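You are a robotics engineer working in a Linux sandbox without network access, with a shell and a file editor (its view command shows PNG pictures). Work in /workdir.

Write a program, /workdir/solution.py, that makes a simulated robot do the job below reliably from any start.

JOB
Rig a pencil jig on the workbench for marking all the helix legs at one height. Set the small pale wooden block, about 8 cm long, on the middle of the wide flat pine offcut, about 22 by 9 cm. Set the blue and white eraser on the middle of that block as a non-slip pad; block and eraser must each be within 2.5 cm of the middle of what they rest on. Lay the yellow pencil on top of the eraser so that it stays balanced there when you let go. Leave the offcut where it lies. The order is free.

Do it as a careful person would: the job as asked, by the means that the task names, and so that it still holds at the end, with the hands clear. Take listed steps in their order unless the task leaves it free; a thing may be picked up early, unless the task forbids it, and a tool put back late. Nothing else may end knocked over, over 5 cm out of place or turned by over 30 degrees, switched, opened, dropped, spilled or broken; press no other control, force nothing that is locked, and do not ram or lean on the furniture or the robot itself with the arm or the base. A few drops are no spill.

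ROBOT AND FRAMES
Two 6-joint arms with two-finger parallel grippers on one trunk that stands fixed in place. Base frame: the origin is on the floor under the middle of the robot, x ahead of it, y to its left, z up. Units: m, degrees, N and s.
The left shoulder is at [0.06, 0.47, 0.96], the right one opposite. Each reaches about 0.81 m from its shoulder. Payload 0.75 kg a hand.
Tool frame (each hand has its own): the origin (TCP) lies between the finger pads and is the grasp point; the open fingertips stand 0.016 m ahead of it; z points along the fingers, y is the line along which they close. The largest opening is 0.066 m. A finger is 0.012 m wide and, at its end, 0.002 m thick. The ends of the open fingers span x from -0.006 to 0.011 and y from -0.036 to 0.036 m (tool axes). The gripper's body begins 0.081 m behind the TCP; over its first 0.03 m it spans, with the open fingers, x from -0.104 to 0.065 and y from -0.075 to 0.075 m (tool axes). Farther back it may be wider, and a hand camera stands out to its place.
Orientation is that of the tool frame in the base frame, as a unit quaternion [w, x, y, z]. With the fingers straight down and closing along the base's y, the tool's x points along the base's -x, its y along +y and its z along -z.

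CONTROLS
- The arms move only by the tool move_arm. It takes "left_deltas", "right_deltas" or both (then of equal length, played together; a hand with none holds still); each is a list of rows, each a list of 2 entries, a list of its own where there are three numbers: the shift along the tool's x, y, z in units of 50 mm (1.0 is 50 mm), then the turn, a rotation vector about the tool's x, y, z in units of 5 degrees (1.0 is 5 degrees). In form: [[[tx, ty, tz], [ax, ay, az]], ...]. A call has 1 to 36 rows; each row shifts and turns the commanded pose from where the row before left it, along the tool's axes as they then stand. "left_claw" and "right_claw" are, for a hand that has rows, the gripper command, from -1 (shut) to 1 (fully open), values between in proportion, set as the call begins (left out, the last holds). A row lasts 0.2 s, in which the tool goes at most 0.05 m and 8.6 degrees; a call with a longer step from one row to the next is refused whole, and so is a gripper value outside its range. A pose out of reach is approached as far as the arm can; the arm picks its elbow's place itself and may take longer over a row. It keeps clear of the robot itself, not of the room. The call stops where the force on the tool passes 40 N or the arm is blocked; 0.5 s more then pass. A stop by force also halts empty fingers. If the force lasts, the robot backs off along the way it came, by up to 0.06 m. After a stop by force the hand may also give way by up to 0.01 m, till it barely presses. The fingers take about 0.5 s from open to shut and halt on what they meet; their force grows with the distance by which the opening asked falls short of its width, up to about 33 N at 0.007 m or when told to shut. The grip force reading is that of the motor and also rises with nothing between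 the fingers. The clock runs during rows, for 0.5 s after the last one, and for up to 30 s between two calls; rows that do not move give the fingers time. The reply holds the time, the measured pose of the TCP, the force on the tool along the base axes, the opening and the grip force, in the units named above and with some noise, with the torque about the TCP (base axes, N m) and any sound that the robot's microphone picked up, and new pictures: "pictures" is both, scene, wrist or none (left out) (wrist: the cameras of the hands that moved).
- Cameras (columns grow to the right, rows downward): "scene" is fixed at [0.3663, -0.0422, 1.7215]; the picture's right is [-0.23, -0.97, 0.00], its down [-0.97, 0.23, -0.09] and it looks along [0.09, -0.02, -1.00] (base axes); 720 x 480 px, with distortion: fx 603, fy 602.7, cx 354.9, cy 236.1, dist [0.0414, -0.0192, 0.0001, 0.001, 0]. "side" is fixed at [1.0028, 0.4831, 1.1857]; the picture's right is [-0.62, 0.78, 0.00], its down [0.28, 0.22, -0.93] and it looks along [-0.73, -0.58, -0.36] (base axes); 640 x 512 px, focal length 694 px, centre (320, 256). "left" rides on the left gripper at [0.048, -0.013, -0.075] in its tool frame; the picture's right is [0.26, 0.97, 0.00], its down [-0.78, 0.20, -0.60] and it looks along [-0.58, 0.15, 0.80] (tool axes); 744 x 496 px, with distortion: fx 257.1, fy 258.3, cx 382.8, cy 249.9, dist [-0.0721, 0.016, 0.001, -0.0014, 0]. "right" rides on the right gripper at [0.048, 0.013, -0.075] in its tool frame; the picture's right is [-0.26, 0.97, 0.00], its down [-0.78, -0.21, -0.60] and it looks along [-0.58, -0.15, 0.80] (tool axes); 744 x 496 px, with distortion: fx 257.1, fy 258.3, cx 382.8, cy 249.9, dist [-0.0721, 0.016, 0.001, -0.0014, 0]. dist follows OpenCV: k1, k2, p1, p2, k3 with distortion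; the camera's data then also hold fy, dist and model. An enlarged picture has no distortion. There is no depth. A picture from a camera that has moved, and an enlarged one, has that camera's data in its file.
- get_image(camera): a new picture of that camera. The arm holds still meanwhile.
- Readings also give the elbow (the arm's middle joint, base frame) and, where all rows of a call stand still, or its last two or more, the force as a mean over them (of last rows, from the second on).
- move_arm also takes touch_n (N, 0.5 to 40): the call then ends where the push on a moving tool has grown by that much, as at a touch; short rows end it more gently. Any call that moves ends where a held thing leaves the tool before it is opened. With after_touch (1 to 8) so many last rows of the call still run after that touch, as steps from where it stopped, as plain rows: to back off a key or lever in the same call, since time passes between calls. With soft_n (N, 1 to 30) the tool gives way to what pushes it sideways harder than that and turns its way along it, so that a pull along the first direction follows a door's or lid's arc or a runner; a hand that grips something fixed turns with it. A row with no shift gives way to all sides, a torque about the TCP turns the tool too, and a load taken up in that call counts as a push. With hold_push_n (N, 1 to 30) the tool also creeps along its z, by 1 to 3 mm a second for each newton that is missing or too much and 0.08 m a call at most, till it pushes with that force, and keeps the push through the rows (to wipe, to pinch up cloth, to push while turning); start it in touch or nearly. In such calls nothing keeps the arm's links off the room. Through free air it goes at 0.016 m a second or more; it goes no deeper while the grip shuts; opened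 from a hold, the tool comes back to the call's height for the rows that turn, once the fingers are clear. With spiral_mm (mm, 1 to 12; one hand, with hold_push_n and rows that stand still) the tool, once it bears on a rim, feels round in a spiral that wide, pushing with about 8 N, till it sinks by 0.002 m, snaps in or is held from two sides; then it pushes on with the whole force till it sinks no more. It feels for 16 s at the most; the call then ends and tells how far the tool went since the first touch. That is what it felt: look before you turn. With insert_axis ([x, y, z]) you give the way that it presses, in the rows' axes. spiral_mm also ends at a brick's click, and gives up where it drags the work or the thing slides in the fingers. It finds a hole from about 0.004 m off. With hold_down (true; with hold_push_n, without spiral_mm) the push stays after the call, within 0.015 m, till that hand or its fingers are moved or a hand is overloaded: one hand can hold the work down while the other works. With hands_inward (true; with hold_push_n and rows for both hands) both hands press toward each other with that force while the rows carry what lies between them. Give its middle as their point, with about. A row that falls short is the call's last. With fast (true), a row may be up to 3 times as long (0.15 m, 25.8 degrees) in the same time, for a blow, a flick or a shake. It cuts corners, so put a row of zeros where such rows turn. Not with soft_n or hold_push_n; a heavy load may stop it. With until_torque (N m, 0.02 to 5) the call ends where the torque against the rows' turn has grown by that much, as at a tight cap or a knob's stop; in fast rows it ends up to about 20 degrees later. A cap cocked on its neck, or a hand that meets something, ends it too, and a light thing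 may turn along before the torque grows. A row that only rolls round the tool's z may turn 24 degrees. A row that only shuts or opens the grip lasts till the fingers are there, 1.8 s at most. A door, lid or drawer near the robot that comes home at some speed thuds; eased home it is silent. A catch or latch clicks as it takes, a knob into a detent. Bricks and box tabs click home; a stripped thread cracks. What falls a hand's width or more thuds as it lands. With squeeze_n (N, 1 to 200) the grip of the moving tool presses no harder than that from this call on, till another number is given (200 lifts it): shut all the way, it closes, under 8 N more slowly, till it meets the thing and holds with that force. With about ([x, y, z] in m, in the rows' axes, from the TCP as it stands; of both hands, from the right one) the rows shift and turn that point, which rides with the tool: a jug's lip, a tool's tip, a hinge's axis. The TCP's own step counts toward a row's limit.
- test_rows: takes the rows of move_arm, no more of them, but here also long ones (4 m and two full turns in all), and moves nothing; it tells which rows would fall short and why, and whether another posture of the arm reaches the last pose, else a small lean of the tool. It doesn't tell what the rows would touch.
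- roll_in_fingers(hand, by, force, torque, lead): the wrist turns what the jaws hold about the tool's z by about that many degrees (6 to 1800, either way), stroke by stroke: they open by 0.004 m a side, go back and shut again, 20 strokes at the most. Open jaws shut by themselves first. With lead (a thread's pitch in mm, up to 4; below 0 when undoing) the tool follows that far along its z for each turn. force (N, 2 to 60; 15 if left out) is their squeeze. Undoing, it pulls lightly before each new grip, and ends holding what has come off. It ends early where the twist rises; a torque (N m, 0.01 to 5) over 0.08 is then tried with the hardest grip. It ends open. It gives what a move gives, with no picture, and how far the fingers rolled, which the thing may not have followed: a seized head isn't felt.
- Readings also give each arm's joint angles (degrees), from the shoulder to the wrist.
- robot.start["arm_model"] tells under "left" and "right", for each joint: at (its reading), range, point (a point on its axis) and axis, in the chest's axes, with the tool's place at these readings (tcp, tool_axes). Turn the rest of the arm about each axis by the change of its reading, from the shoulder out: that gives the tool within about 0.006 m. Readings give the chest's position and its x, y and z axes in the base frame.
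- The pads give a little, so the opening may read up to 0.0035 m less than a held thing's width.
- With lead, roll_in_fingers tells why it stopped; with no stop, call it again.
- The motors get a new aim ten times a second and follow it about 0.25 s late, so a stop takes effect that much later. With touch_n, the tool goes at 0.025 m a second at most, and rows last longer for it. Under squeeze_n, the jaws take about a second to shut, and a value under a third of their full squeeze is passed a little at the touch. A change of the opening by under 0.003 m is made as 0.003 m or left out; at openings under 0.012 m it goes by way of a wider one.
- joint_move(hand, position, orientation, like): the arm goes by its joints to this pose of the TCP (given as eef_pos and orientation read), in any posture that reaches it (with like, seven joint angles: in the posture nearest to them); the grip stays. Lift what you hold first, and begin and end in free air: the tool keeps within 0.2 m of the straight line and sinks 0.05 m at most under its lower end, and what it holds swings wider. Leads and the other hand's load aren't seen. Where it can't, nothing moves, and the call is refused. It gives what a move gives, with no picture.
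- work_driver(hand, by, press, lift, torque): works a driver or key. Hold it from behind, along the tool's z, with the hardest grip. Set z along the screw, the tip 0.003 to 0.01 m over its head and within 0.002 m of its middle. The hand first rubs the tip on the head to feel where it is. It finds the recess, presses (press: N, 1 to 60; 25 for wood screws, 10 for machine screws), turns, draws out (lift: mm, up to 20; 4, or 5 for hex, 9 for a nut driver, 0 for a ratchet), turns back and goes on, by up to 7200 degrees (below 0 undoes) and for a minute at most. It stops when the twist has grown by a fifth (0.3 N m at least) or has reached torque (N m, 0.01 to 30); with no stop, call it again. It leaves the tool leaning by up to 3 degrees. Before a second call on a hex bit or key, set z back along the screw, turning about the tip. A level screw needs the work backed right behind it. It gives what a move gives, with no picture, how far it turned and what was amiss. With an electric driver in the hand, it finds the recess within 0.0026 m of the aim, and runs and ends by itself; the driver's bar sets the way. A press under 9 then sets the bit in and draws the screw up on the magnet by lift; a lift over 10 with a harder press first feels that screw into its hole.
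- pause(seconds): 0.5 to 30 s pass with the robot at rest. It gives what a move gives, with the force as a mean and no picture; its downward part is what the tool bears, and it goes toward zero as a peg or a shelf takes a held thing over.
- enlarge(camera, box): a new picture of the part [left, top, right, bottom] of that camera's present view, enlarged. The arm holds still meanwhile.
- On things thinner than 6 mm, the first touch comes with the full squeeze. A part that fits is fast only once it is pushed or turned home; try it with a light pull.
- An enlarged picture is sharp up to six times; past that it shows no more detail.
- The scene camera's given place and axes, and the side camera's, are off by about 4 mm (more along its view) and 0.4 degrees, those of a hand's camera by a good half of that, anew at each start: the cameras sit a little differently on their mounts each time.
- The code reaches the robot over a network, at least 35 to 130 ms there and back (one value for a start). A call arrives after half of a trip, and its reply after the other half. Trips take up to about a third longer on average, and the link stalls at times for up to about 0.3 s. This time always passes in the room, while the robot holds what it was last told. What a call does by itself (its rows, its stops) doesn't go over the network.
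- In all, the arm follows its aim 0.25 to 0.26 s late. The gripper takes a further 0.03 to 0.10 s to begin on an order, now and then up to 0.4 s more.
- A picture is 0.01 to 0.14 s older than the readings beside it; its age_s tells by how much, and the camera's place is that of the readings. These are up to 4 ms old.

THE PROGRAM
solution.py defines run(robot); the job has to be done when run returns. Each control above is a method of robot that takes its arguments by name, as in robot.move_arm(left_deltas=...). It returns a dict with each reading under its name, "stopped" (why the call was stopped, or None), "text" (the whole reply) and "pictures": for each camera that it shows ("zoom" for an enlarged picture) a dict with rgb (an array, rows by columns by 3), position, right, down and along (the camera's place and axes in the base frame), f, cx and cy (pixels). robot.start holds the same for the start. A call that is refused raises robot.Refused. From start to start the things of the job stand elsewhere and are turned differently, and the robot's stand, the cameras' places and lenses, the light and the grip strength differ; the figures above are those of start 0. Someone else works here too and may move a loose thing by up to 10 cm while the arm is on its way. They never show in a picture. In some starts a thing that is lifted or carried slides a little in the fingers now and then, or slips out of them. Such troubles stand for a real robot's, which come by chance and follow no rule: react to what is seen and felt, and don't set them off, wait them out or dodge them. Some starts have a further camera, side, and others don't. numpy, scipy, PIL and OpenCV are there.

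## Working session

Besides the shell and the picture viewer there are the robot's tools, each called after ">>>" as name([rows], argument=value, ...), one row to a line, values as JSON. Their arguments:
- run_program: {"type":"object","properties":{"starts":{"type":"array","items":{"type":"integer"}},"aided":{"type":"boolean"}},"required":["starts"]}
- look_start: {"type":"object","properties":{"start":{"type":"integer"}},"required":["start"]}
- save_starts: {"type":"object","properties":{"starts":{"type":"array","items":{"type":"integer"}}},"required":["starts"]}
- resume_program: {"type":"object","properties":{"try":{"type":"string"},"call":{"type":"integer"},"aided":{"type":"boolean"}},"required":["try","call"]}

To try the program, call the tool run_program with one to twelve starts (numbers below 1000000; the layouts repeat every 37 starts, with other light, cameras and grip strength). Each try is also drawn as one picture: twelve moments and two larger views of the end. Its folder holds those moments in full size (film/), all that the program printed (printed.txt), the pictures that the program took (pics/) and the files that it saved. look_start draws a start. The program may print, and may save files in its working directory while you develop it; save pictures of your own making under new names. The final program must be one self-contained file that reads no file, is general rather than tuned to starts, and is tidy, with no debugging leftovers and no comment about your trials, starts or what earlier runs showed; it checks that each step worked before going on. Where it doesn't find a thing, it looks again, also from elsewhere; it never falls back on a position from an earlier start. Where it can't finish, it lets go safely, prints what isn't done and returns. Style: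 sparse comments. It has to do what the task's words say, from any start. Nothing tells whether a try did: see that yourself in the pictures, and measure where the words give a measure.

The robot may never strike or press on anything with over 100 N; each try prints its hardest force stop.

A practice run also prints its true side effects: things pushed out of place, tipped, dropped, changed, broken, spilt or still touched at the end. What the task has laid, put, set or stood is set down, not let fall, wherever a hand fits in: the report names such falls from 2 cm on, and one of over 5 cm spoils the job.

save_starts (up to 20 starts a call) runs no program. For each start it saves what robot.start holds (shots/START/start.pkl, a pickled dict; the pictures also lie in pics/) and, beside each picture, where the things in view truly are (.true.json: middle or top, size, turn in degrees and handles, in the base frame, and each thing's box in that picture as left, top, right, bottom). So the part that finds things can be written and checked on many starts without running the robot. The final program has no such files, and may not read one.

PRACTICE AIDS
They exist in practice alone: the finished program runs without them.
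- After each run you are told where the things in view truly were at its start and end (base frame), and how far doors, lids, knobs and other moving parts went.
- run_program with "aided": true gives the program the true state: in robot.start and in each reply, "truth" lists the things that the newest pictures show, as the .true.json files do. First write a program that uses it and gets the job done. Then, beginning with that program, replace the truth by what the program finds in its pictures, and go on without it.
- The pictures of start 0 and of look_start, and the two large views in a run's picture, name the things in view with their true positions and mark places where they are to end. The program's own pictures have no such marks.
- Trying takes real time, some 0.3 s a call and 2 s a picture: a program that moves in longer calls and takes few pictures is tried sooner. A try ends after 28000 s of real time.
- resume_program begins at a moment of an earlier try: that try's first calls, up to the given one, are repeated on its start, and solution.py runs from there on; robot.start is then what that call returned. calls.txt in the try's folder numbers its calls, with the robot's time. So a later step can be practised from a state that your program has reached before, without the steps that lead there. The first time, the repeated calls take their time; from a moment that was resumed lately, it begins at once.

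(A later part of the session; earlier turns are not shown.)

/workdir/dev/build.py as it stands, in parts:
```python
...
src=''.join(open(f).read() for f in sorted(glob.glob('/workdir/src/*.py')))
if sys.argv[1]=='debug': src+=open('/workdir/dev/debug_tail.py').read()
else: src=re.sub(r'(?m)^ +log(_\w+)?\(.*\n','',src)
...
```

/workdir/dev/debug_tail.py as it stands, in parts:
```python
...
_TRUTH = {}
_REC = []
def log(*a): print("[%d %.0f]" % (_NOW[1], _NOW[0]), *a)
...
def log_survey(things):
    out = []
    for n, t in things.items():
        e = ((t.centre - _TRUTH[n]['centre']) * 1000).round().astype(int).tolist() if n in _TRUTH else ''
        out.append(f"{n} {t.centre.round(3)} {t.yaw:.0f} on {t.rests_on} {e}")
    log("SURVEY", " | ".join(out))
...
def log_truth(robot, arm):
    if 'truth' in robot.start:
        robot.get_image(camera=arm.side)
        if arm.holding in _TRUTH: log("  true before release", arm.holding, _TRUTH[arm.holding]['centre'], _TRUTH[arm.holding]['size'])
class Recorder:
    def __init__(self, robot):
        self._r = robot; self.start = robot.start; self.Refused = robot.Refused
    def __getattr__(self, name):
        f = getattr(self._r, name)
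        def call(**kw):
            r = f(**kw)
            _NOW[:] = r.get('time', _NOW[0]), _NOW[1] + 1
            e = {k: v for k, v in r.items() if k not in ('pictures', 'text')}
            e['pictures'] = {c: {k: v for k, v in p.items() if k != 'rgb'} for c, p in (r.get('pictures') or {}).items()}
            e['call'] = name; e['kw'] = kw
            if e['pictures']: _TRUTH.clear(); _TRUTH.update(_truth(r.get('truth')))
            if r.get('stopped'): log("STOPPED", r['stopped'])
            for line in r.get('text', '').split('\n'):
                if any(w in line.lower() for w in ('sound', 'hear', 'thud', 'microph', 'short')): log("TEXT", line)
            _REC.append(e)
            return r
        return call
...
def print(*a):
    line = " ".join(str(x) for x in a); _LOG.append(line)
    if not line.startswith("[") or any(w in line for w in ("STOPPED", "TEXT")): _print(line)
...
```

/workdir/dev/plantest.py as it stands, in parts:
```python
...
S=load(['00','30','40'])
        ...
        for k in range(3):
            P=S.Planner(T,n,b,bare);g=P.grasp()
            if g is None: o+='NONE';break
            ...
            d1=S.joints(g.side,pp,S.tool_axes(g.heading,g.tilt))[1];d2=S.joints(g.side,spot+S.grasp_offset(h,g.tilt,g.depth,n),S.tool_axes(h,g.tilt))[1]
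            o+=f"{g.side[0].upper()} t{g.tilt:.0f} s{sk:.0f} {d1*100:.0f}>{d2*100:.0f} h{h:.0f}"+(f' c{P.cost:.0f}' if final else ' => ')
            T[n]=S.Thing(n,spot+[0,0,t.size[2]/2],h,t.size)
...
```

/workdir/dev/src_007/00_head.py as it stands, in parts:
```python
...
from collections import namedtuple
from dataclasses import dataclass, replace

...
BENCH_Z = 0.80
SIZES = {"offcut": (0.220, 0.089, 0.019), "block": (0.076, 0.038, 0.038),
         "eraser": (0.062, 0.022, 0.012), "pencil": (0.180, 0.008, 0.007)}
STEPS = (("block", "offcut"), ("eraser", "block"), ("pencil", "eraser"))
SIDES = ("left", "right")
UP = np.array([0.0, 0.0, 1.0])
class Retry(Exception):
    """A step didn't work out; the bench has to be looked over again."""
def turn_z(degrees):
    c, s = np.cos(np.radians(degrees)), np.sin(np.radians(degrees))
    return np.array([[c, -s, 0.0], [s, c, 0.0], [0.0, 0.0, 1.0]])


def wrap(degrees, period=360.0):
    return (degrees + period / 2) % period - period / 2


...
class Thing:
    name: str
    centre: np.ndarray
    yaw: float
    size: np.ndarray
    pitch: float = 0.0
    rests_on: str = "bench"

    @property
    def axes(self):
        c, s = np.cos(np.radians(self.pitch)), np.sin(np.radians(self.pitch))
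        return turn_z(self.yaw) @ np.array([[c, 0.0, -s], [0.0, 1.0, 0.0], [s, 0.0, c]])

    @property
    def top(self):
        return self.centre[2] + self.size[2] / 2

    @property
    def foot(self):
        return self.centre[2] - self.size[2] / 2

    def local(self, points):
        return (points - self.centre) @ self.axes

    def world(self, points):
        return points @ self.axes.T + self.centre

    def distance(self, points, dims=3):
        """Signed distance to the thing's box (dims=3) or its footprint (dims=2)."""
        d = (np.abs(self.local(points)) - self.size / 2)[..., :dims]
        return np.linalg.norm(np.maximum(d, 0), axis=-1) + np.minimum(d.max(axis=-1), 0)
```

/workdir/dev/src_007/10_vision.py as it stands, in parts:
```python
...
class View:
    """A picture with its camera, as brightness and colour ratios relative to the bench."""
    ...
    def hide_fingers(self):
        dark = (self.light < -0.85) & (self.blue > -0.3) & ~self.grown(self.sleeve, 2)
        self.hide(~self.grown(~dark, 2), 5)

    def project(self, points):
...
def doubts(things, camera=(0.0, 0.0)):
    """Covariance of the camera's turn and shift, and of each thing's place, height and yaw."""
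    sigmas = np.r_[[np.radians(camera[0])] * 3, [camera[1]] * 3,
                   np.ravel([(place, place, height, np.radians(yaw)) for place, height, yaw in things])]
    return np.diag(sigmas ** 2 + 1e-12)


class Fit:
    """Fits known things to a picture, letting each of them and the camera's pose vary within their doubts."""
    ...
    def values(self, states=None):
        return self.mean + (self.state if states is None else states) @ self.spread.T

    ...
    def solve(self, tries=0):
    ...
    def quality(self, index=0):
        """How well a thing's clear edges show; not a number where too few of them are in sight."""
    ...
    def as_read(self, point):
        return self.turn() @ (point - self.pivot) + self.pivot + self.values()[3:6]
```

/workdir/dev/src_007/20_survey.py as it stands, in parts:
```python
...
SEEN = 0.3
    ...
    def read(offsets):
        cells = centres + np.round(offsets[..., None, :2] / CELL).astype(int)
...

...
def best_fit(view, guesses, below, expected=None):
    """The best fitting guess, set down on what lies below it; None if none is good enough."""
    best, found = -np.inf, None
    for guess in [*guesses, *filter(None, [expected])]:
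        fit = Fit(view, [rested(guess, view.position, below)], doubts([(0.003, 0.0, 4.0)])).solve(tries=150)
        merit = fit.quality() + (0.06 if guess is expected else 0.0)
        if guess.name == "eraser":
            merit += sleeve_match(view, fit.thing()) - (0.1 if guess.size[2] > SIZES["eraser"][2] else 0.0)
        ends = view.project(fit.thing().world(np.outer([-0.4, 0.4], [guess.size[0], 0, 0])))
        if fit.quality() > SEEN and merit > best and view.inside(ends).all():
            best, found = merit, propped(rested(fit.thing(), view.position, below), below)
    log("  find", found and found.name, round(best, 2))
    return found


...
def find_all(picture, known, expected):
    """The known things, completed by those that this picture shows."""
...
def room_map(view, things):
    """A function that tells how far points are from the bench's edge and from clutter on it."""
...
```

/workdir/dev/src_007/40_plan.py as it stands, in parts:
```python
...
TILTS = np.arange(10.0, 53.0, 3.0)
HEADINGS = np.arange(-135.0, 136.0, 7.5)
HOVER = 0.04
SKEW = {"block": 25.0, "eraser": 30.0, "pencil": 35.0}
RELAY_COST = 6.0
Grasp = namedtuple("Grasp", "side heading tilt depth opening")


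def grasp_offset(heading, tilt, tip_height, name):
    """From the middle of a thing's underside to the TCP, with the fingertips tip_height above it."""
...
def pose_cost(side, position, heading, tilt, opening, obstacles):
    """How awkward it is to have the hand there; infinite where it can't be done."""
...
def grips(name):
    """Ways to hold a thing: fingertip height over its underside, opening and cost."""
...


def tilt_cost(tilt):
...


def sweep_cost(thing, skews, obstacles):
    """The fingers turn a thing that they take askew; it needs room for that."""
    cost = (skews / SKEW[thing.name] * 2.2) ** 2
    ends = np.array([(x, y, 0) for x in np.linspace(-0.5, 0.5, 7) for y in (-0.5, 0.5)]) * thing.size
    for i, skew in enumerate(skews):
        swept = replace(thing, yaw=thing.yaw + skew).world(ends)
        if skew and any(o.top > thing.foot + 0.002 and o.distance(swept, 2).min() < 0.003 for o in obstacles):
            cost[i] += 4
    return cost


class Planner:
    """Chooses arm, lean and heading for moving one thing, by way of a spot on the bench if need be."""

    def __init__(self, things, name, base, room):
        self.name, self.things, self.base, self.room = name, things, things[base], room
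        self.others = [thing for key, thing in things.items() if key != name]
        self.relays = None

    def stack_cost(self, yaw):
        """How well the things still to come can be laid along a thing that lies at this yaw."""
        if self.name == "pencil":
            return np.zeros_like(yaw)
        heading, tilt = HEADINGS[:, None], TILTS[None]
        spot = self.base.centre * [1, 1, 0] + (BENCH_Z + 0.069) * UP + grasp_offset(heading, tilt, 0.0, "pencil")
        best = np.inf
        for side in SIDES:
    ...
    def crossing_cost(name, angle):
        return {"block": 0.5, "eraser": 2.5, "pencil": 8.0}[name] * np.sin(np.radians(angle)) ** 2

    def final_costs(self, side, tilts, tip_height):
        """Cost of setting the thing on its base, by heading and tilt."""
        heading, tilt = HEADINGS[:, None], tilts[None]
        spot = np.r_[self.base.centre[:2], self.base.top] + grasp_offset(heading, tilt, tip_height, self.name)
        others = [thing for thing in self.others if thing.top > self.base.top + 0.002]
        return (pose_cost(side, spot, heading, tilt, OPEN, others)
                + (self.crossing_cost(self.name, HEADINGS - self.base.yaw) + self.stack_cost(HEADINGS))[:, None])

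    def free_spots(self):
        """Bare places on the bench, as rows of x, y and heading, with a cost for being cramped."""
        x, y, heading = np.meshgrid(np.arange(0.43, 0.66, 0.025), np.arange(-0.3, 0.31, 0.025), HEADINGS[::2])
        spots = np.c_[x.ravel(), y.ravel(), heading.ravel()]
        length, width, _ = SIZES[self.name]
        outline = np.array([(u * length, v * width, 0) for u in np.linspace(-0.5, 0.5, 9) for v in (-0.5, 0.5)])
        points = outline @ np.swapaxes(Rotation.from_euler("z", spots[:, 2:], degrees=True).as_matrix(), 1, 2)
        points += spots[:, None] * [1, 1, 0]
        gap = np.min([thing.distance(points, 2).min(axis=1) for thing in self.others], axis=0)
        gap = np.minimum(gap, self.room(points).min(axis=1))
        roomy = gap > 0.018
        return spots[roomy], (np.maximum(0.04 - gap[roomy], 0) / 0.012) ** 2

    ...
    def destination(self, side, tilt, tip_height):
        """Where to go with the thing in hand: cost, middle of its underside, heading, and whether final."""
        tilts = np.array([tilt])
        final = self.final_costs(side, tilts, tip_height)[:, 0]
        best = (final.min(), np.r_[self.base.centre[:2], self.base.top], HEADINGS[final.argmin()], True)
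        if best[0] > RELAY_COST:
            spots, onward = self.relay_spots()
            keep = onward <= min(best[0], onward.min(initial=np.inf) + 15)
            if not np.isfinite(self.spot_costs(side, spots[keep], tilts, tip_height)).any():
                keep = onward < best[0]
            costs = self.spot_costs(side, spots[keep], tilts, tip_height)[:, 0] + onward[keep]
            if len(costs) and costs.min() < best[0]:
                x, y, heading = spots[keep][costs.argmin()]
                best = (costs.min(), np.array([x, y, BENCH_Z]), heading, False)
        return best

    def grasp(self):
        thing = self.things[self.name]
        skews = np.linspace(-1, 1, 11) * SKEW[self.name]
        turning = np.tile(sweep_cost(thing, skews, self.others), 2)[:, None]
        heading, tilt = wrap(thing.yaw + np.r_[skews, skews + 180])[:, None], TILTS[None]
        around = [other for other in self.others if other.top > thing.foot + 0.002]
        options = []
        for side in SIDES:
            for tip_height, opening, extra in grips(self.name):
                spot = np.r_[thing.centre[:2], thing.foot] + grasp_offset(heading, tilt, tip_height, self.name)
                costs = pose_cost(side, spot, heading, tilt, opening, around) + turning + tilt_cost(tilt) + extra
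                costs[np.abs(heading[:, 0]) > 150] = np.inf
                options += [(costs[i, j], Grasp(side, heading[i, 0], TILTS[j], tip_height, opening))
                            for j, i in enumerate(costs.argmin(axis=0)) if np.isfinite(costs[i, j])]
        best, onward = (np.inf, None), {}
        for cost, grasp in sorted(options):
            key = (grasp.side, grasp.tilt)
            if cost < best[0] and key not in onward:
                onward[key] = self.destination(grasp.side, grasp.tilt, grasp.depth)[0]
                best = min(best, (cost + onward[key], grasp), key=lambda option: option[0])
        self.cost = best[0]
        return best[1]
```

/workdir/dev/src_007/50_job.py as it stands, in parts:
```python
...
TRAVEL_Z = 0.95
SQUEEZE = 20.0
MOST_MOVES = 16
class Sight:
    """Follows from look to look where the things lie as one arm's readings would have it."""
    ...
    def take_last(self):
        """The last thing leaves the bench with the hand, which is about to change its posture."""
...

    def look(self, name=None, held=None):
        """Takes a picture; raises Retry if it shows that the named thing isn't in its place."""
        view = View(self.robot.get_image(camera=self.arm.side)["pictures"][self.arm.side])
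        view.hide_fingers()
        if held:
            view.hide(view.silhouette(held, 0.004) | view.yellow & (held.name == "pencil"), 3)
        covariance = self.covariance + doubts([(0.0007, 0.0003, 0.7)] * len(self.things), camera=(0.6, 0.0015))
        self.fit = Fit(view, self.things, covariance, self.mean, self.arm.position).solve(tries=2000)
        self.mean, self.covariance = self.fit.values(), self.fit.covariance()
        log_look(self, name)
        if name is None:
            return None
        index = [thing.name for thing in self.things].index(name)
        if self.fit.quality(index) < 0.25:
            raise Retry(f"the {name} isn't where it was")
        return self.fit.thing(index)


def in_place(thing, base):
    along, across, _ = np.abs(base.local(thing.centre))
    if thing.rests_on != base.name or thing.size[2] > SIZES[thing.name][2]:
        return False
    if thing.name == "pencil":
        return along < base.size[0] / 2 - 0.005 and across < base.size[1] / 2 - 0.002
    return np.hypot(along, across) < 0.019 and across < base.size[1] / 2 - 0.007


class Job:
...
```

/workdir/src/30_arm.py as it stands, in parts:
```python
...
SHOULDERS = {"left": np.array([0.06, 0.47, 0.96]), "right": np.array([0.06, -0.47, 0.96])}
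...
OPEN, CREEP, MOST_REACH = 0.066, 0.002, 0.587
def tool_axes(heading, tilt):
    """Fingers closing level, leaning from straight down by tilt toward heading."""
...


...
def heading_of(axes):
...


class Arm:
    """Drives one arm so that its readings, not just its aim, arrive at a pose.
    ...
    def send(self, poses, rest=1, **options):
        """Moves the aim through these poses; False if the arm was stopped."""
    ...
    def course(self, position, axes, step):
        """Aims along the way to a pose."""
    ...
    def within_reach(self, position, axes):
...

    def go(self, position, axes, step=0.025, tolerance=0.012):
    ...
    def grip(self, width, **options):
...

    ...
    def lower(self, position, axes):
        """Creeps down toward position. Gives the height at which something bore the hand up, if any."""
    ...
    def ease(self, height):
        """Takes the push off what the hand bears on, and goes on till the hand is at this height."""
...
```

```bash
cd /workdir; python - <<'E'
s=open('src/00_head.py').read()
s=s.replace('''    def local(self, points):''','''    @property
    def on_its_side(self):
        return self.size[2] > SIZES[self.name][2]

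    def rim(self):
        """Points along both long sides."""
        return self.world(np.array([(x, y, 0) for x in np.linspace(-0.5, 0.5, 13) for y in (-0.5, 0.5)]) * self.size)

    def local(self, points):''')
open('src/00_head.py','w').write(s)

s=open('src/20_survey.py').read()
s=s.replace("(0.1 if guess.size[2] > SIZES[\"eraser\"][2] else 0.0)","0.1 * guess.on_its_side")
open('src/20_survey.py','w').write(s)

s=open('src/40_plan.py').read()
s=s.replace('''    ends = np.array([(x, y, 0) for x in np.linspace(-0.5, 0.5, 7) for y in (-0.5, 0.5)]) * thing.size
    for i, skew in enumerate(skews):
        swept = replace(thing, yaw=thing.yaw + skew).world(ends)
        if skew and any(o.top > thing.foot + 0.002 and o.distance(swept, 2).min() < 0.003 for o in obstacles):
            cost[i] += 4
    return cost
''','''    for i, skew in enumerate(skews):
        if skew and clearance(replace(thing, yaw=thing.yaw + skew).rim(), obstacles) < 0.003:
            cost[i] += 4
    return cost
''')
s=s.replace('''def sweep_cost(''','''def clearance(points, things):
    return min((thing.distance(points, 2).min() for thing in things), default=np.inf)


def sweep_cost(''')
s=s.replace('''    """Chooses arm, lean and heading for moving one thing, by way of a spot on the bench if need be."""

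    def __init__(self, things, name, base, room):
        self.name, self.things, self.base, self.room = name, things, things[base], room
        self.others = [thing for key, thing in things.items() if key != name]
        self.relays = None
''','''    """Chooses arm, lean and heading for moving one thing onto its base, by way of the bench if need be.

    With no base, the thing is only laid aside on the bench.
    """

    def __init__(self, things, name, base, room):
        self.name, self.things, self.room = name, things, room
        self.thing, self.base, self.aside = things[name], things[base or "offcut"], base is None
        self.others = [thing for key, thing in things.items() if key != name]
        self.around = [other for other in self.others if other.top > self.thing.foot + 0.002]
        self.relays = None
''')
s=s.replace('''        others = [thing for thing in self.others if thing.top > self.base.top + 0.002]
''','''        others = [thing for thing in self.others if thing.top > self.base.top + 0.002 and not self.aside]
''')
s=s.replace('''        best = (final.min(), np.r_[self.base.centre[:2], self.base.top], HEADINGS[final.argmin()], True)
''','''        best = (np.inf if self.aside else final.min(), np.r_[self.base.centre[:2], self.base.top], HEADINGS[final.argmin()], True)
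''')
s=s.replace('{"block": 0.5, "eraser": 2.5, "pencil": 8.0}','{"block": 0.5, "eraser": 3.5, "pencil": 16.0}')
s=s.replace('''        gap = np.minimum(gap, self.room(points).min(axis=1))
''','''        gap = np.minimum(gap, self.room(points).min(axis=1) - 0.005)
''')
i=s.index("    def grasp(self):")
s=s[:i]+'''    def grasp(self, failed):
        """The best grasp, unlike those that have failed if there is a choice; None if there is none."""
        thing = self.thing
        skews = np.linspace(-1, 1, 11) * SKEW[self.name]
        turning = np.tile(sweep_cost(thing, skews, self.around), 2)[:, None]
        heading, tilt = wrap(thing.yaw + np.r_[skews, skews + 180])[:, None], TILTS[None]
        options = []
        for side in SIDES:
            tried = sum((old.side == side) * (np.abs(old.tilt - tilt) < 5) for old in failed)
            for tip_height, opening, extra in grips(self.name):
                spot = np.r_[thing.centre[:2], thing.foot] + grasp_offset(heading, tilt, tip_height, self.name)
                costs = pose_cost(side, spot, heading, tilt, opening, self.around)
                costs += turning + tilt_cost(tilt) + extra + 0.3 * tried ** 3
                costs[np.abs(heading[:, 0]) > 150] = np.inf
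                options += [(costs[i, j], Grasp(side, heading[i, 0], TILTS[j], tip_height, opening))
                            for j, i in enumerate(costs.argmin(axis=0)) if np.isfinite(costs[i, j])]
        best, onward = (np.inf, None), {}
        for cost, grasp in sorted(options):
            key = (grasp.side, grasp.tilt)
            if cost < best[0] and key not in onward:
                onward[key] = self.destination(grasp.side, grasp.tilt, grasp.depth)[0]
                best = min(best, (cost + onward[key], grasp), key=lambda option: option[0])
        log("  cost", best[0])
        return best[1]

    def shift_cost(self, shift):
        """How poorly the thing would lie for being taken, once drawn along by this shift."""
        thing, moved = self.thing, replace(self.thing, centre=self.thing.centre + shift)
        least = min(clearance(thing.rim(), self.around), 0.003) - 0.002
        if min(clearance(thing.rim() + part * shift, self.around) for part in (0.25, 0.5, 1.0)) < least:
            return 50.0
        fingers = moved.world(np.array([[0, -1, 0], [0, 1, 0]]) * (thing.size[1] / 2 + 0.01))
        room = min(clearance(fingers, self.around), self.room(moved.rim()).min())
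        reach = min(np.linalg.norm((moved.centre - shoulder)[:2]) for shoulder in SHOULDERS.values())
        falls = thing.rests_on in self.things and self.things[thing.rests_on].distance(moved.centre, 2) > -0.005
        return ((max(0.025 - room, 0) / 0.008) ** 2 + (max(reach - 0.55, 0) / 0.05) ** 2
                + 8 * falls + np.linalg.norm(shift) / 0.03)

    def drag(self):
        """How to draw the thing into the open, or tip it flat, with shut fingers on its top: touch and shift."""
        thing = self.thing
        turns = (90, 270) if thing.on_its_side else range(0, 360, 30)
        shift = min((length * turn_z(thing.yaw + turn)[:, 0] for turn in turns for length in (0.03, 0.06)), key=self.shift_cost)
        heading, tilt = HEADINGS[:, None], TILTS[None]
        spot = thing.centre + thing.size[2] / 2 * UP - tool_axes(heading, tilt) @ FINGERTIP
        shrunk = [replace(other, size=other.size - 0.008) for other in self.around]
        costs = np.array([pose_cost(side, spot, heading, tilt, 0.0, shrunk) + pose_cost(side, spot + shift, heading, tilt, 0.0, [])
                          for side in SIDES]) + tilt_cost(tilt)
        if not np.isfinite(costs.min()):
            raise Retry(f"there is no way to get at the {self.name}")
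        side, i, j = np.unravel_index(costs.argmin(), costs.shape)
        return Grasp(SIDES[side], HEADINGS[i], TILTS[j], thing.size[2], 0.0), shift
'''
s=s.replace('''RELAY_COST = 6.0
''','''RELAY_COST = 6.0
FINGERTIP = np.array([0.011, 0.0, 0.016])
''')
open('src/40_plan.py','w').write(s)

s=open('src/50_job.py').read()
s=s[:s.index("def in_place(")]
s=s.replace('''        return self.fit.thing(index)
''','''        return self.fit.thing(index)

    def located_picture(self):
        """A picture with its camera's pose set right by the things that are known."""
        if self.things:
            self.look()
        picture = dict(self.robot.get_image(camera=self.arm.side)["pictures"][self.arm.side])
        turn, pivot = Rotation.from_rotvec(self.mean[:3]).as_matrix(), self.arm.position
        picture["position"] = (picture["position"] - pivot - self.mean[3:6]) @ turn + pivot
        picture.update({axis: picture[axis] @ turn for axis in ("right", "down", "along")})
        return picture
''')
s+='''def in_place(thing, base, leeway):
    along, across, _ = np.abs(base.local(thing.centre))
    if thing.rests_on != base.name or thing.on_its_side:
        return False
    if thing.name == "pencil":
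        return along < base.size[0] / 2 - 0.002 and across < base.size[1] / 2 - 0.001
    return np.hypot(along, across) < leeway and across < min(base.size[1] / 2 - 0.003, 0.7 * leeway + 0.01 * (thing.name == "block"))


class Job:
    def __init__(self, robot):
        self.robot = robot
        self.arms = {side: Arm(robot, side) for side in SIDES}
        self.things, self.room, self.overview = {}, None, None
        self.failed = {name: [] for name in SIZES}
        self.placings = dict.fromkeys(SIZES, 0)
        self.way_back = None

    def park(self, arm):
        place = np.array([0.33, np.sign(SHOULDERS[arm.side][1]) * 0.52, 1.0])
        if np.linalg.norm(arm.position - place) > 0.04:
            if arm.position[2] < TRAVEL_Z - 0.02:
                arm.go(np.r_[arm.position[:2], TRAVEL_Z], arm.axes, 0.015, tolerance=0.02)
            arm.go(place, tool_axes(0, 10), 0.04, tolerance=0.03)

    def withdraw(self):
        """Puts back what a hand still holds, and takes both arms out of the scene camera's view."""
        for arm in self.arms.values():
            if arm.holding:
                start, axes, level = self.way_back
                arm.go(np.r_[arm.position[:2], level], arm.axes, 0.012)
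                arm.go(np.r_[start[:2], level], axes)
                arm.go(start + 0.02 * UP, axes, 0.01)
                self.release(arm, start, axes)
        for arm in self.arms.values():
            self.park(arm)

    def close_up(self, centre, radius):
        corners = self.overview.project(centre + radius * np.array([[1, 1, 0], [1, -1, 0], [-1, 1, 0], [-1, -1, 0]]))
        box = np.clip([corners.min(axis=0), corners.max(axis=0)], 0, self.overview.shape[::-1])
        return self.robot.enlarge(camera="scene", box=box.ravel().astype(int).tolist())["pictures"]["zoom"]

    def search(self, things):
        """Looks for missing things through the side camera, and then with each hand from above the bench."""
        if "side" in self.robot.start["pictures"]:
            things = find_all(self.robot.get_image(camera="side")["pictures"]["side"], things, {})
        for arm in self.arms.values():
            for y in (0.6, 0.2):
                if len(things) < len(SIZES):
                    arm.go(np.array([0.45, y * SHOULDERS[arm.side][1], 1.0]), tool_axes(0, 0), 0.04, tolerance=0.03)
                    things = find_all(Sight(self.robot, arm, list(things.values())).located_picture(), things, {})
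            self.park(arm)
        return things

    def survey(self):
        picture = self.robot.get_image(camera="scene")["pictures"]["scene"]
        self.overview, things = View(picture), find_all(picture, {}, self.things)
        if "eraser" in things and things["eraser"].rests_on != "bench":
            on_bench = {name: thing for name, thing in things.items() if thing.rests_on == "bench"}
            things.update(find_all(self.close_up(things["eraser"].centre, 0.1), on_bench, self.things))
        if len(things) < len(SIZES):
            things = self.search(things)
        log_survey(things)
        if len(things) < len(SIZES):
            raise Retry("can't see the " + " and the ".join(name for name in SIZES if name not in things))
        self.things, self.room = things, room_map(self.overview, things)

    def unfinished(self):
        """Steps still to do. A thing is held to a closer measure while it is easy to set right."""
        steps = []
        for name, base in STEPS:
            loaded = any(thing.rests_on == name for thing in self.things.values())
            leeway = 0.022 if loaded or self.placings[name] > 1 else 0.015
            if name not in self.things or not in_place(self.things[name], self.things[base], leeway):
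                steps.append((name, base))
        return steps

    def next_move(self):
        """The thing to move, and its base, or None if it only has to be laid aside for now."""
        name, base = self.unfinished()[0]
        support = self.things[base]
        landing = replace(self.things[name], centre=support.centre, yaw=support.yaw)
        for later in list(SIZES)[list(SIZES).index(name) + 1:]:
            thing = self.things[later]
            if (clearance(thing.rim(), [self.things[name]]) < 0.002
                    or thing.top > support.top - 0.002 and clearance(thing.rim(), [landing]) < 0.02):
                name, base = later, None
        thing = self.things[name]
        return name, None if thing.rests_on == "an edge" or thing.on_its_side else base

    def approach(self, arm, sight, thing, grasp, offset):
        """Brings the hand, look by look, to just above its place on the thing, and gives that pose."""
        def pose(seen):
            heading = grasp.heading + (seen.yaw - thing.yaw if grasp.opening else 0.0)
            return np.r_[seen.centre[:2], seen.foot] + offset(heading), tool_axes(heading, grasp.tilt)

        goal, axes = pose(thing)
        arm.grip(grasp.opening)
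        arm.go(np.r_[goal[:2] - 0.02 * turn_z(grasp.heading)[:2, 0], max(goal[2] + 0.09, TRAVEL_Z - 0.02)], axes, 0.04)
        for height in (0.05, 0.025, 0.01):
            goal, axes = pose(sight.look(thing.name))
            arm.go(goal + height * UP, axes, 0.01 if height > 0.02 else 0.005)
        return pose(sight.look(thing.name))

    def pick(self, arm, sight, thing, grasp):
        goal, axes = self.approach(arm, sight, thing, grasp,
                                   lambda heading: grasp_offset(heading, grasp.tilt, grasp.depth, thing.name))
        tips = thing.centre + np.outer([-0.5, 0.5], axes[:, 1]) * grasp.opening
        floor = thing.rests_on == "bench" or thing.rests_on in self.things and clearance(tips, [self.things[thing.rests_on]]) < -0.003
        if thing.name == "block":
            beyond = 0.0
        else:
            beyond = 0.018 if floor else 0.003 if thing.rests_on == "an edge" else -0.001
        contact = arm.lower(goal - beyond * UP, axes)
        log("  contact", contact and round((contact - goal[2] + grasp.depth) * 1000, 1))
        if contact is not None and contact > goal[2] + 0.008:
            raise Retry(f"the fingers met something above the {thing.name}")
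        if contact is not None and thing.name != "pencil":
            arm.ease(contact + 0.002)
        arm.grip(0.0, squeeze_n=SQUEEZE)
        log("  grip", arm.width, ((arm.position - goal) * 1000).round(1))
        if abs(arm.width - thing.size[1] + 0.001) > 0.004:
            arm.grip(grasp.opening)
            raise Retry(f"the fingers didn't shut on the {thing.name}")
        arm.holding = thing.name

    def release(self, arm, goal, axes, highest=np.inf):
        """Sets the held thing down by touch, and opens once the fingertips no longer press on anything."""
        contact = arm.lower(goal - 0.025 * UP, axes)
        log("  contact", contact and round((contact - goal[2]) * 1000, 1))
        if contact is None or contact > goal[2] + highest:
            raise Retry(f"the {arm.holding} doesn't come to rest where it should")
        arm.ease(contact + 0.0013)
        log("  release", ((arm.position - goal) * 1000).round(1))
        log_truth(self.robot, arm)
        arm.holding = None
        arm.grip(arm.width + 0.017)
        arm.go(arm.position + 0.035 * UP, axes, 0.007)

    def pencil_slide(self, heading, height):
        """How far the held pencil's middle lies beyond the eraser's, as the scene camera sees its ends."""
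        pencil = Thing("pencil", self.things["eraser"].centre + height * UP, heading, self.things["pencil"].size)
        view = View(self.close_up(pencil.centre, 0.11))
        view.hide_fingers()
        fit = Fit(view, [pencil], doubts([(0.007, 0.0, 3.0)])).solve(tries=300)
        log_slide(fit, pencil, self)
        return pencil.local(fit.thing().centre)[0] if fit.quality() > SEEN else 0.0

    def transfer(self, planner, grasp):
        thing, name, arm = planner.thing, planner.name, self.arms[grasp.side]
        _, spot, heading, final = planner.destination(grasp.side, grasp.tilt, grasp.depth)
        log("PLAN", name, grasp.side, "heading %.0f skew %.0f tilt %.0f" % (grasp.heading, wrap(grasp.heading - thing.yaw, 180), grasp.tilt), grasp.opening, "->", spot, heading, final, "cross %.0f" % wrap(heading - planner.base.yaw, 180))
        sight = Sight(self.robot, arm, planner.others + [thing])
        self.pick(arm, sight, thing, grasp)
        sight.take_last()

        offset, axes = grasp_offset(heading, grasp.tilt, grasp.depth, name), tool_axes(heading, grasp.tilt)
        level = max(max(other.top for other in planner.others) + 0.035, spot[2] + HOVER, thing.foot + 0.03) + offset[2]
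        self.way_back = arm.position, arm.axes, level
        arm.go(np.r_[arm.position[:2], level], arm.axes, 0.012)
        arm.go(np.r_[(spot + offset)[:2], level + 0.005], axes)
        for height in (0.025, 0.012):
            now = heading_of(arm.axes)
            middle = arm.position - grasp_offset(now, grasp.tilt, grasp.depth, name) + thing.size[2] / 2 * UP
            seen = sight.look(planner.base.name if final else None, Thing(name, middle, now, thing.size))
            goal = (np.r_[seen.centre[:2], seen.top] if final else sight.fit.as_read(spot)) + offset
            arm.go(goal + height * UP, axes, 0.008 if height > 0.02 else 0.004)
        if final and name == "pencil":
            self.pencil_slide(heading, arm.position[2] - goal[2] + 0.01)
        self.release(arm, goal, axes, 0.015 if final else np.inf)
        yaw = heading + 180 * (abs(wrap(thing.yaw - grasp.heading)) > 90)
        self.things[name] = Thing(name, spot + thing.size[2] / 2 * UP, yaw, thing.size)
        self.placings[name] += final

    def drag(self, planner):
        touch, shift = planner.drag()
        thing, arm = planner.thing, self.arms[touch.side]
        log("PLAN drag", thing.name, touch, shift)
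        goal, axes = self.approach(arm, Sight(self.robot, arm, planner.others + [thing]), thing, touch,
                                   lambda heading: touch.depth * UP - tool_axes(heading, touch.tilt) @ FINGERTIP)
        contact = arm.lower(goal - 0.018 * UP, axes)
        log("  contact", contact and round((contact - goal[2]) * 1000, 1))
        if contact is None:
            raise Retry(f"the fingers didn't meet the {thing.name}")
        arm.send(arm.course(arm.within_reach(arm.position + shift - 0.01 * UP, axes), axes, 0.003))
        log("  dragged", ((arm.position - goal - shift) * 1000).round(1), arm.reply[arm.side + "_wrist_force"])

    def advance(self):
        name, base = self.next_move()
        planner = Planner(self.things, name, base, self.room)
        thing = planner.thing
        grasp = None if thing.on_its_side and thing.rests_on == "bench" else planner.grasp(self.failed[name])
        if grasp is None:
            self.drag(planner)
        else:
            self.failed[name].append(grasp)
            self.transfer(planner, grasp)
        self.failed[name].clear()

    def let_go(self):
        """Sets down what is still held right where the hand is."""
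        for arm in self.arms.values():
            if arm.holding:
                with suppress(Retry, self.robot.Refused):
                    arm.lower(np.r_[arm.position[:2], BENCH_Z - 0.01], arm.axes)
                arm.holding = None
                arm.grip(OPEN)
        with suppress(Retry, self.robot.Refused):
            self.withdraw()

    def run(self):
        for moves in range(MOST_MOVES + 1):
            try:
                self.withdraw()
                self.survey()
                if not self.unfinished():
                    print("The jig is rigged.")
                    return
                if moves < MOST_MOVES:
                    self.advance()
            except (Retry, self.robot.Refused) as trouble:
                print(f"Trouble: {trouble}.")
        self.let_go()
        print("Not done, or not seen to be done: " + ", ".join(f"{name} on the {base}" for name, base in self.unfinished() or STEPS) + ".")


def run(robot):
    Job(robot).run()
'''
open('src/50_job.py','w').write(s)
s=open('src/00_head.py').read()
s=s.replace("from dataclasses","from contextlib import suppress\nfrom dataclasses")
open('src/00_head.py','w').write(s)

s=open('dev/debug_tail.py').read()
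s=s.replace("class Recorder:","""def log_slide(fit, pencil, job):
    t = ''
    if 'pencil' in _TRUTH and 'eraser' in _TRUTH: t = (turn_z(pencil.yaw).T @ (np.array(_TRUTH['pencil']['centre']) - _TRUTH['eraser']['centre']) * 1000).round(1)
    _REC[-1]['slide'] = dict(pencil=vars(pencil), true=t)
    log("SLIDE", (pencil.local(fit.thing().centre) * 1000).round(1), "q %.2f" % fit.quality(), "true", t)
class Recorder:""")
open('dev/debug_tail.py','w').write(s)
s=open('dev/plantest.py').read()
s=s.replace("P.grasp()","P.grasp([])").replace("f' c{P.cost:.0f}'","f' x{S.wrap(h-T[b].yaw,180):.0f}'")
open('dev/plantest.py','w').write(s)
E
cd dev; python plantest.py; cd ..; python dev/build.py debug
```

```text
 0 | R t43 s5 55>55 h30 x30 | R t43 s0 44>56 h22 x-8 | L t37 s0 50>55 h0 x-22 2s
 1 | R t37 s0 52>55 h38 x40 | R t37 s0 38>55 h38 x0 | L t19 s0 52>53 h-105 => R t40 s-7 54>54 h38 x0 1s
 2 | R t25 s0 54>52 h105 => L t37 s5 55>48 h-15 x-55 | R t22 s0 51>55 h120 => L t37 s0 55>47 h-22 x-8 | L t19 s0 41>54 h-22 x0 2s
 3 | R t43 s5 55>55 h82 x80 | R t37 s12 48>55 h75 x-8 | L t31 s0 41>55 h-90 x15 2s
 4 | L t34 s-10 56>46 h-15 x-6 | L t19 s0 53>51 h-15 x0 | L t22 s0 44>51 h-15 x0 0s
 5 | L t34 s-10 56>46 h-45 x51 | R t28 s0 48>54 h90 => L t28 s0 54>48 h-45 x0 | L t19 s0 41>52 h-45 x0 1s
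 6 | L t19 s0 52>46 h-15 x-18 | R t28 s0 48>54 h90 => L t28 s0 54>44 h-15 x0 | L t19 s0 37>47 h-15 x0 1s
 7 | L t40 s-10 56>50 h22 x12 | R t28 s0 51>54 h90 => L t25 s6 54>52 h22 x0 | L t19 s0 45>54 h22 x0 1s
 8 | R t43 s0 48>56 h45 x54 | R t46 s12 56>56 h22 x-22 | L t43 s0 47>56 h0 x-22 2s
 9 | L t46 s-15 58>50 h22 x8 | R t40 s12 56>53 h90 => L t22 s0 54>53 h15 x-8 | L t22 s0 46>53 h15 x0 0s
10 | L t40 s-10 56>47 h-15 x-18 | L t40 s-18 56>47 h-15 x0 | L t22 s0 42>53 h-15 x0 0s
11 | R t46 s5 54>57 h45 x-41 | R t22 s0 42>54 h105 => L t40 s0 53>55 h-38 x-82 | L t40 s0 37>56 h-38 x0 4s
12 | L t19 s0 53>46 h45 x-13 | R t28 s0 45>54 h90 => L t25 s6 54>46 h45 x0 | L t13 s14 55>47 h45 x0 1s
13 | R t43 s10 56>55 h105 => L t25 s0 54>54 h-45 x5 | R t37 s6 55>55 h105 => L t25 s0 54>54 h-45 x0 | L t28 s0 47>53 h-45 x0 1s
14 | R t19 s0 51>53 h105 => L t43 s0 54>55 h-38 x-22 | R t40 s12 56>54 h120 => L t40 s0 54>56 h-38 x0 | L t40 s0 38>56 h-38 x0 5s
15 | R t43 s10 57>52 h105 => L t34 s5 54>47 h-22 x-26 | L t22 s0 55>51 h-22 x0 | L t22 s0 40>52 h-22 x0 0s
16 | R t37 s5 55>47 h22 x-2 | R t19 s0 36>53 h22 x0 | R t40 s28 56>46 h22 x0 1s
17 | L t37 s-5 55>52 h-30 x-46 | R t34 s6 54>53 h75 => L t31 s0 54>54 h-30 x0 | L t31 s0 45>54 h-30 x0 1s
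18 | R t34 s5 55>54 h38 x48 | R t34 s0 52>54 h38 x0 | L t19 s0 48>48 h-90 => R t40 s-14 55>52 h38 x0 1s
19 | R t37 s5 55>51 h38 x30 | R t28 s0 45>54 h38 x0 | R t43 s-28 58>49 h38 x0 1s
20 | L t37 s-10 55>50 h-22 x-28 | R t28 s0 53>54 h90 => L t28 s0 54>53 h-22 x0 | L t25 s0 43>54 h-22 x0 1s
21 | R t40 s0 43>56 h45 x67 | R t43 s6 56>55 h45 x0 | L t46 s21 55>57 h0 x-45 2s
22 | R t43 s10 56>52 h105 => L t43 s0 52>55 h-38 x-54 | R t22 s0 52>54 h105 => L t43 s0 52>55 h-38 x0 | L t43 s0 50>55 h-38 x0 2s
23 | L t34 s-10 56>45 h-15 x-8 | L t46 s-18 58>43 h-8 x8 | L t19 s0 45>51 h-8 x0 0s
24 | R t46 s10 56>54 h68 x82 | R t40 s-6 37>56 h68 x0 | L t31 s0 45>56 h-98 x15 1s
25 | R t46 s15 57>55 h90 x-12 | R t37 s0 40>55 h75 x-15 | L t34 s-7 55>54 h-98 x8 1s
26 | R t19 s0 52>52 h105 => L t43 s5 56>55 h-38 x-40 | R t40 s6 55>54 h120 => L t40 s6 54>56 h-38 x0 | L t43 s7 44>55 h-38 x0 3s
27 | R t31 s0 53>54 h38 x40 | R t31 s0 40>54 h38 x0 | L t19 s0 50>50 h-105 => R t43 s-7 57>50 h38 x0 1s
28 | L t37 s-10 55>49 h-22 x-20 | R t40 s6 55>53 h90 => L t25 s0 53>53 h-22 x0 | L t25 s0 50>53 h-22 x0 0s
29 | R t40 s0 47>55 h38 x38 | R t46 s12 57>54 h38 x0 | L t37 s-21 55>46 h-90 => R t40 s0 55>56 h38 x0 2s
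30 | L t46 s-15 57>48 h8 x10 | L t43 s-18 56>48 h8 x0 | L t22 s0 45>53 h8 x0 0s
31 | L t43 s-15 57>48 h-8 x-8 | L t46 s-24 58>48 h-8 x0 | L t25 s0 39>54 h-8 x0 0s
32 | R t40 s5 56>53 h98 x24 | R t31 s12 43>55 h98 x0 | L t37 s-14 37>56 h-68 x15 1s
33 | L t25 s0 53>54 h-22 x-32 | R t43 s12 55>54 h105 => L t25 s0 54>54 h-22 x0 | L t25 s0 48>54 h-22 x0 0s
34 | L t19 s0 54>48 h-8 x-16 | R t28 s0 53>54 h90 => L t28 s0 54>45 h-15 x-8 | L t19 s0 43>48 h-15 x0 1s
35 | R t43 s0 45>56 h60 x2 | R t46 s12 55>56 h68 x8 | L t31 s0 44>56 h-98 x15 2s
36 | L t43 s-15 56>48 h15 x21 | R t28 s0 53>54 h90 => L t25 s6 54>52 h15 x0 | L t19 s0 42>53 h15 x0 1s
1294 lines
```

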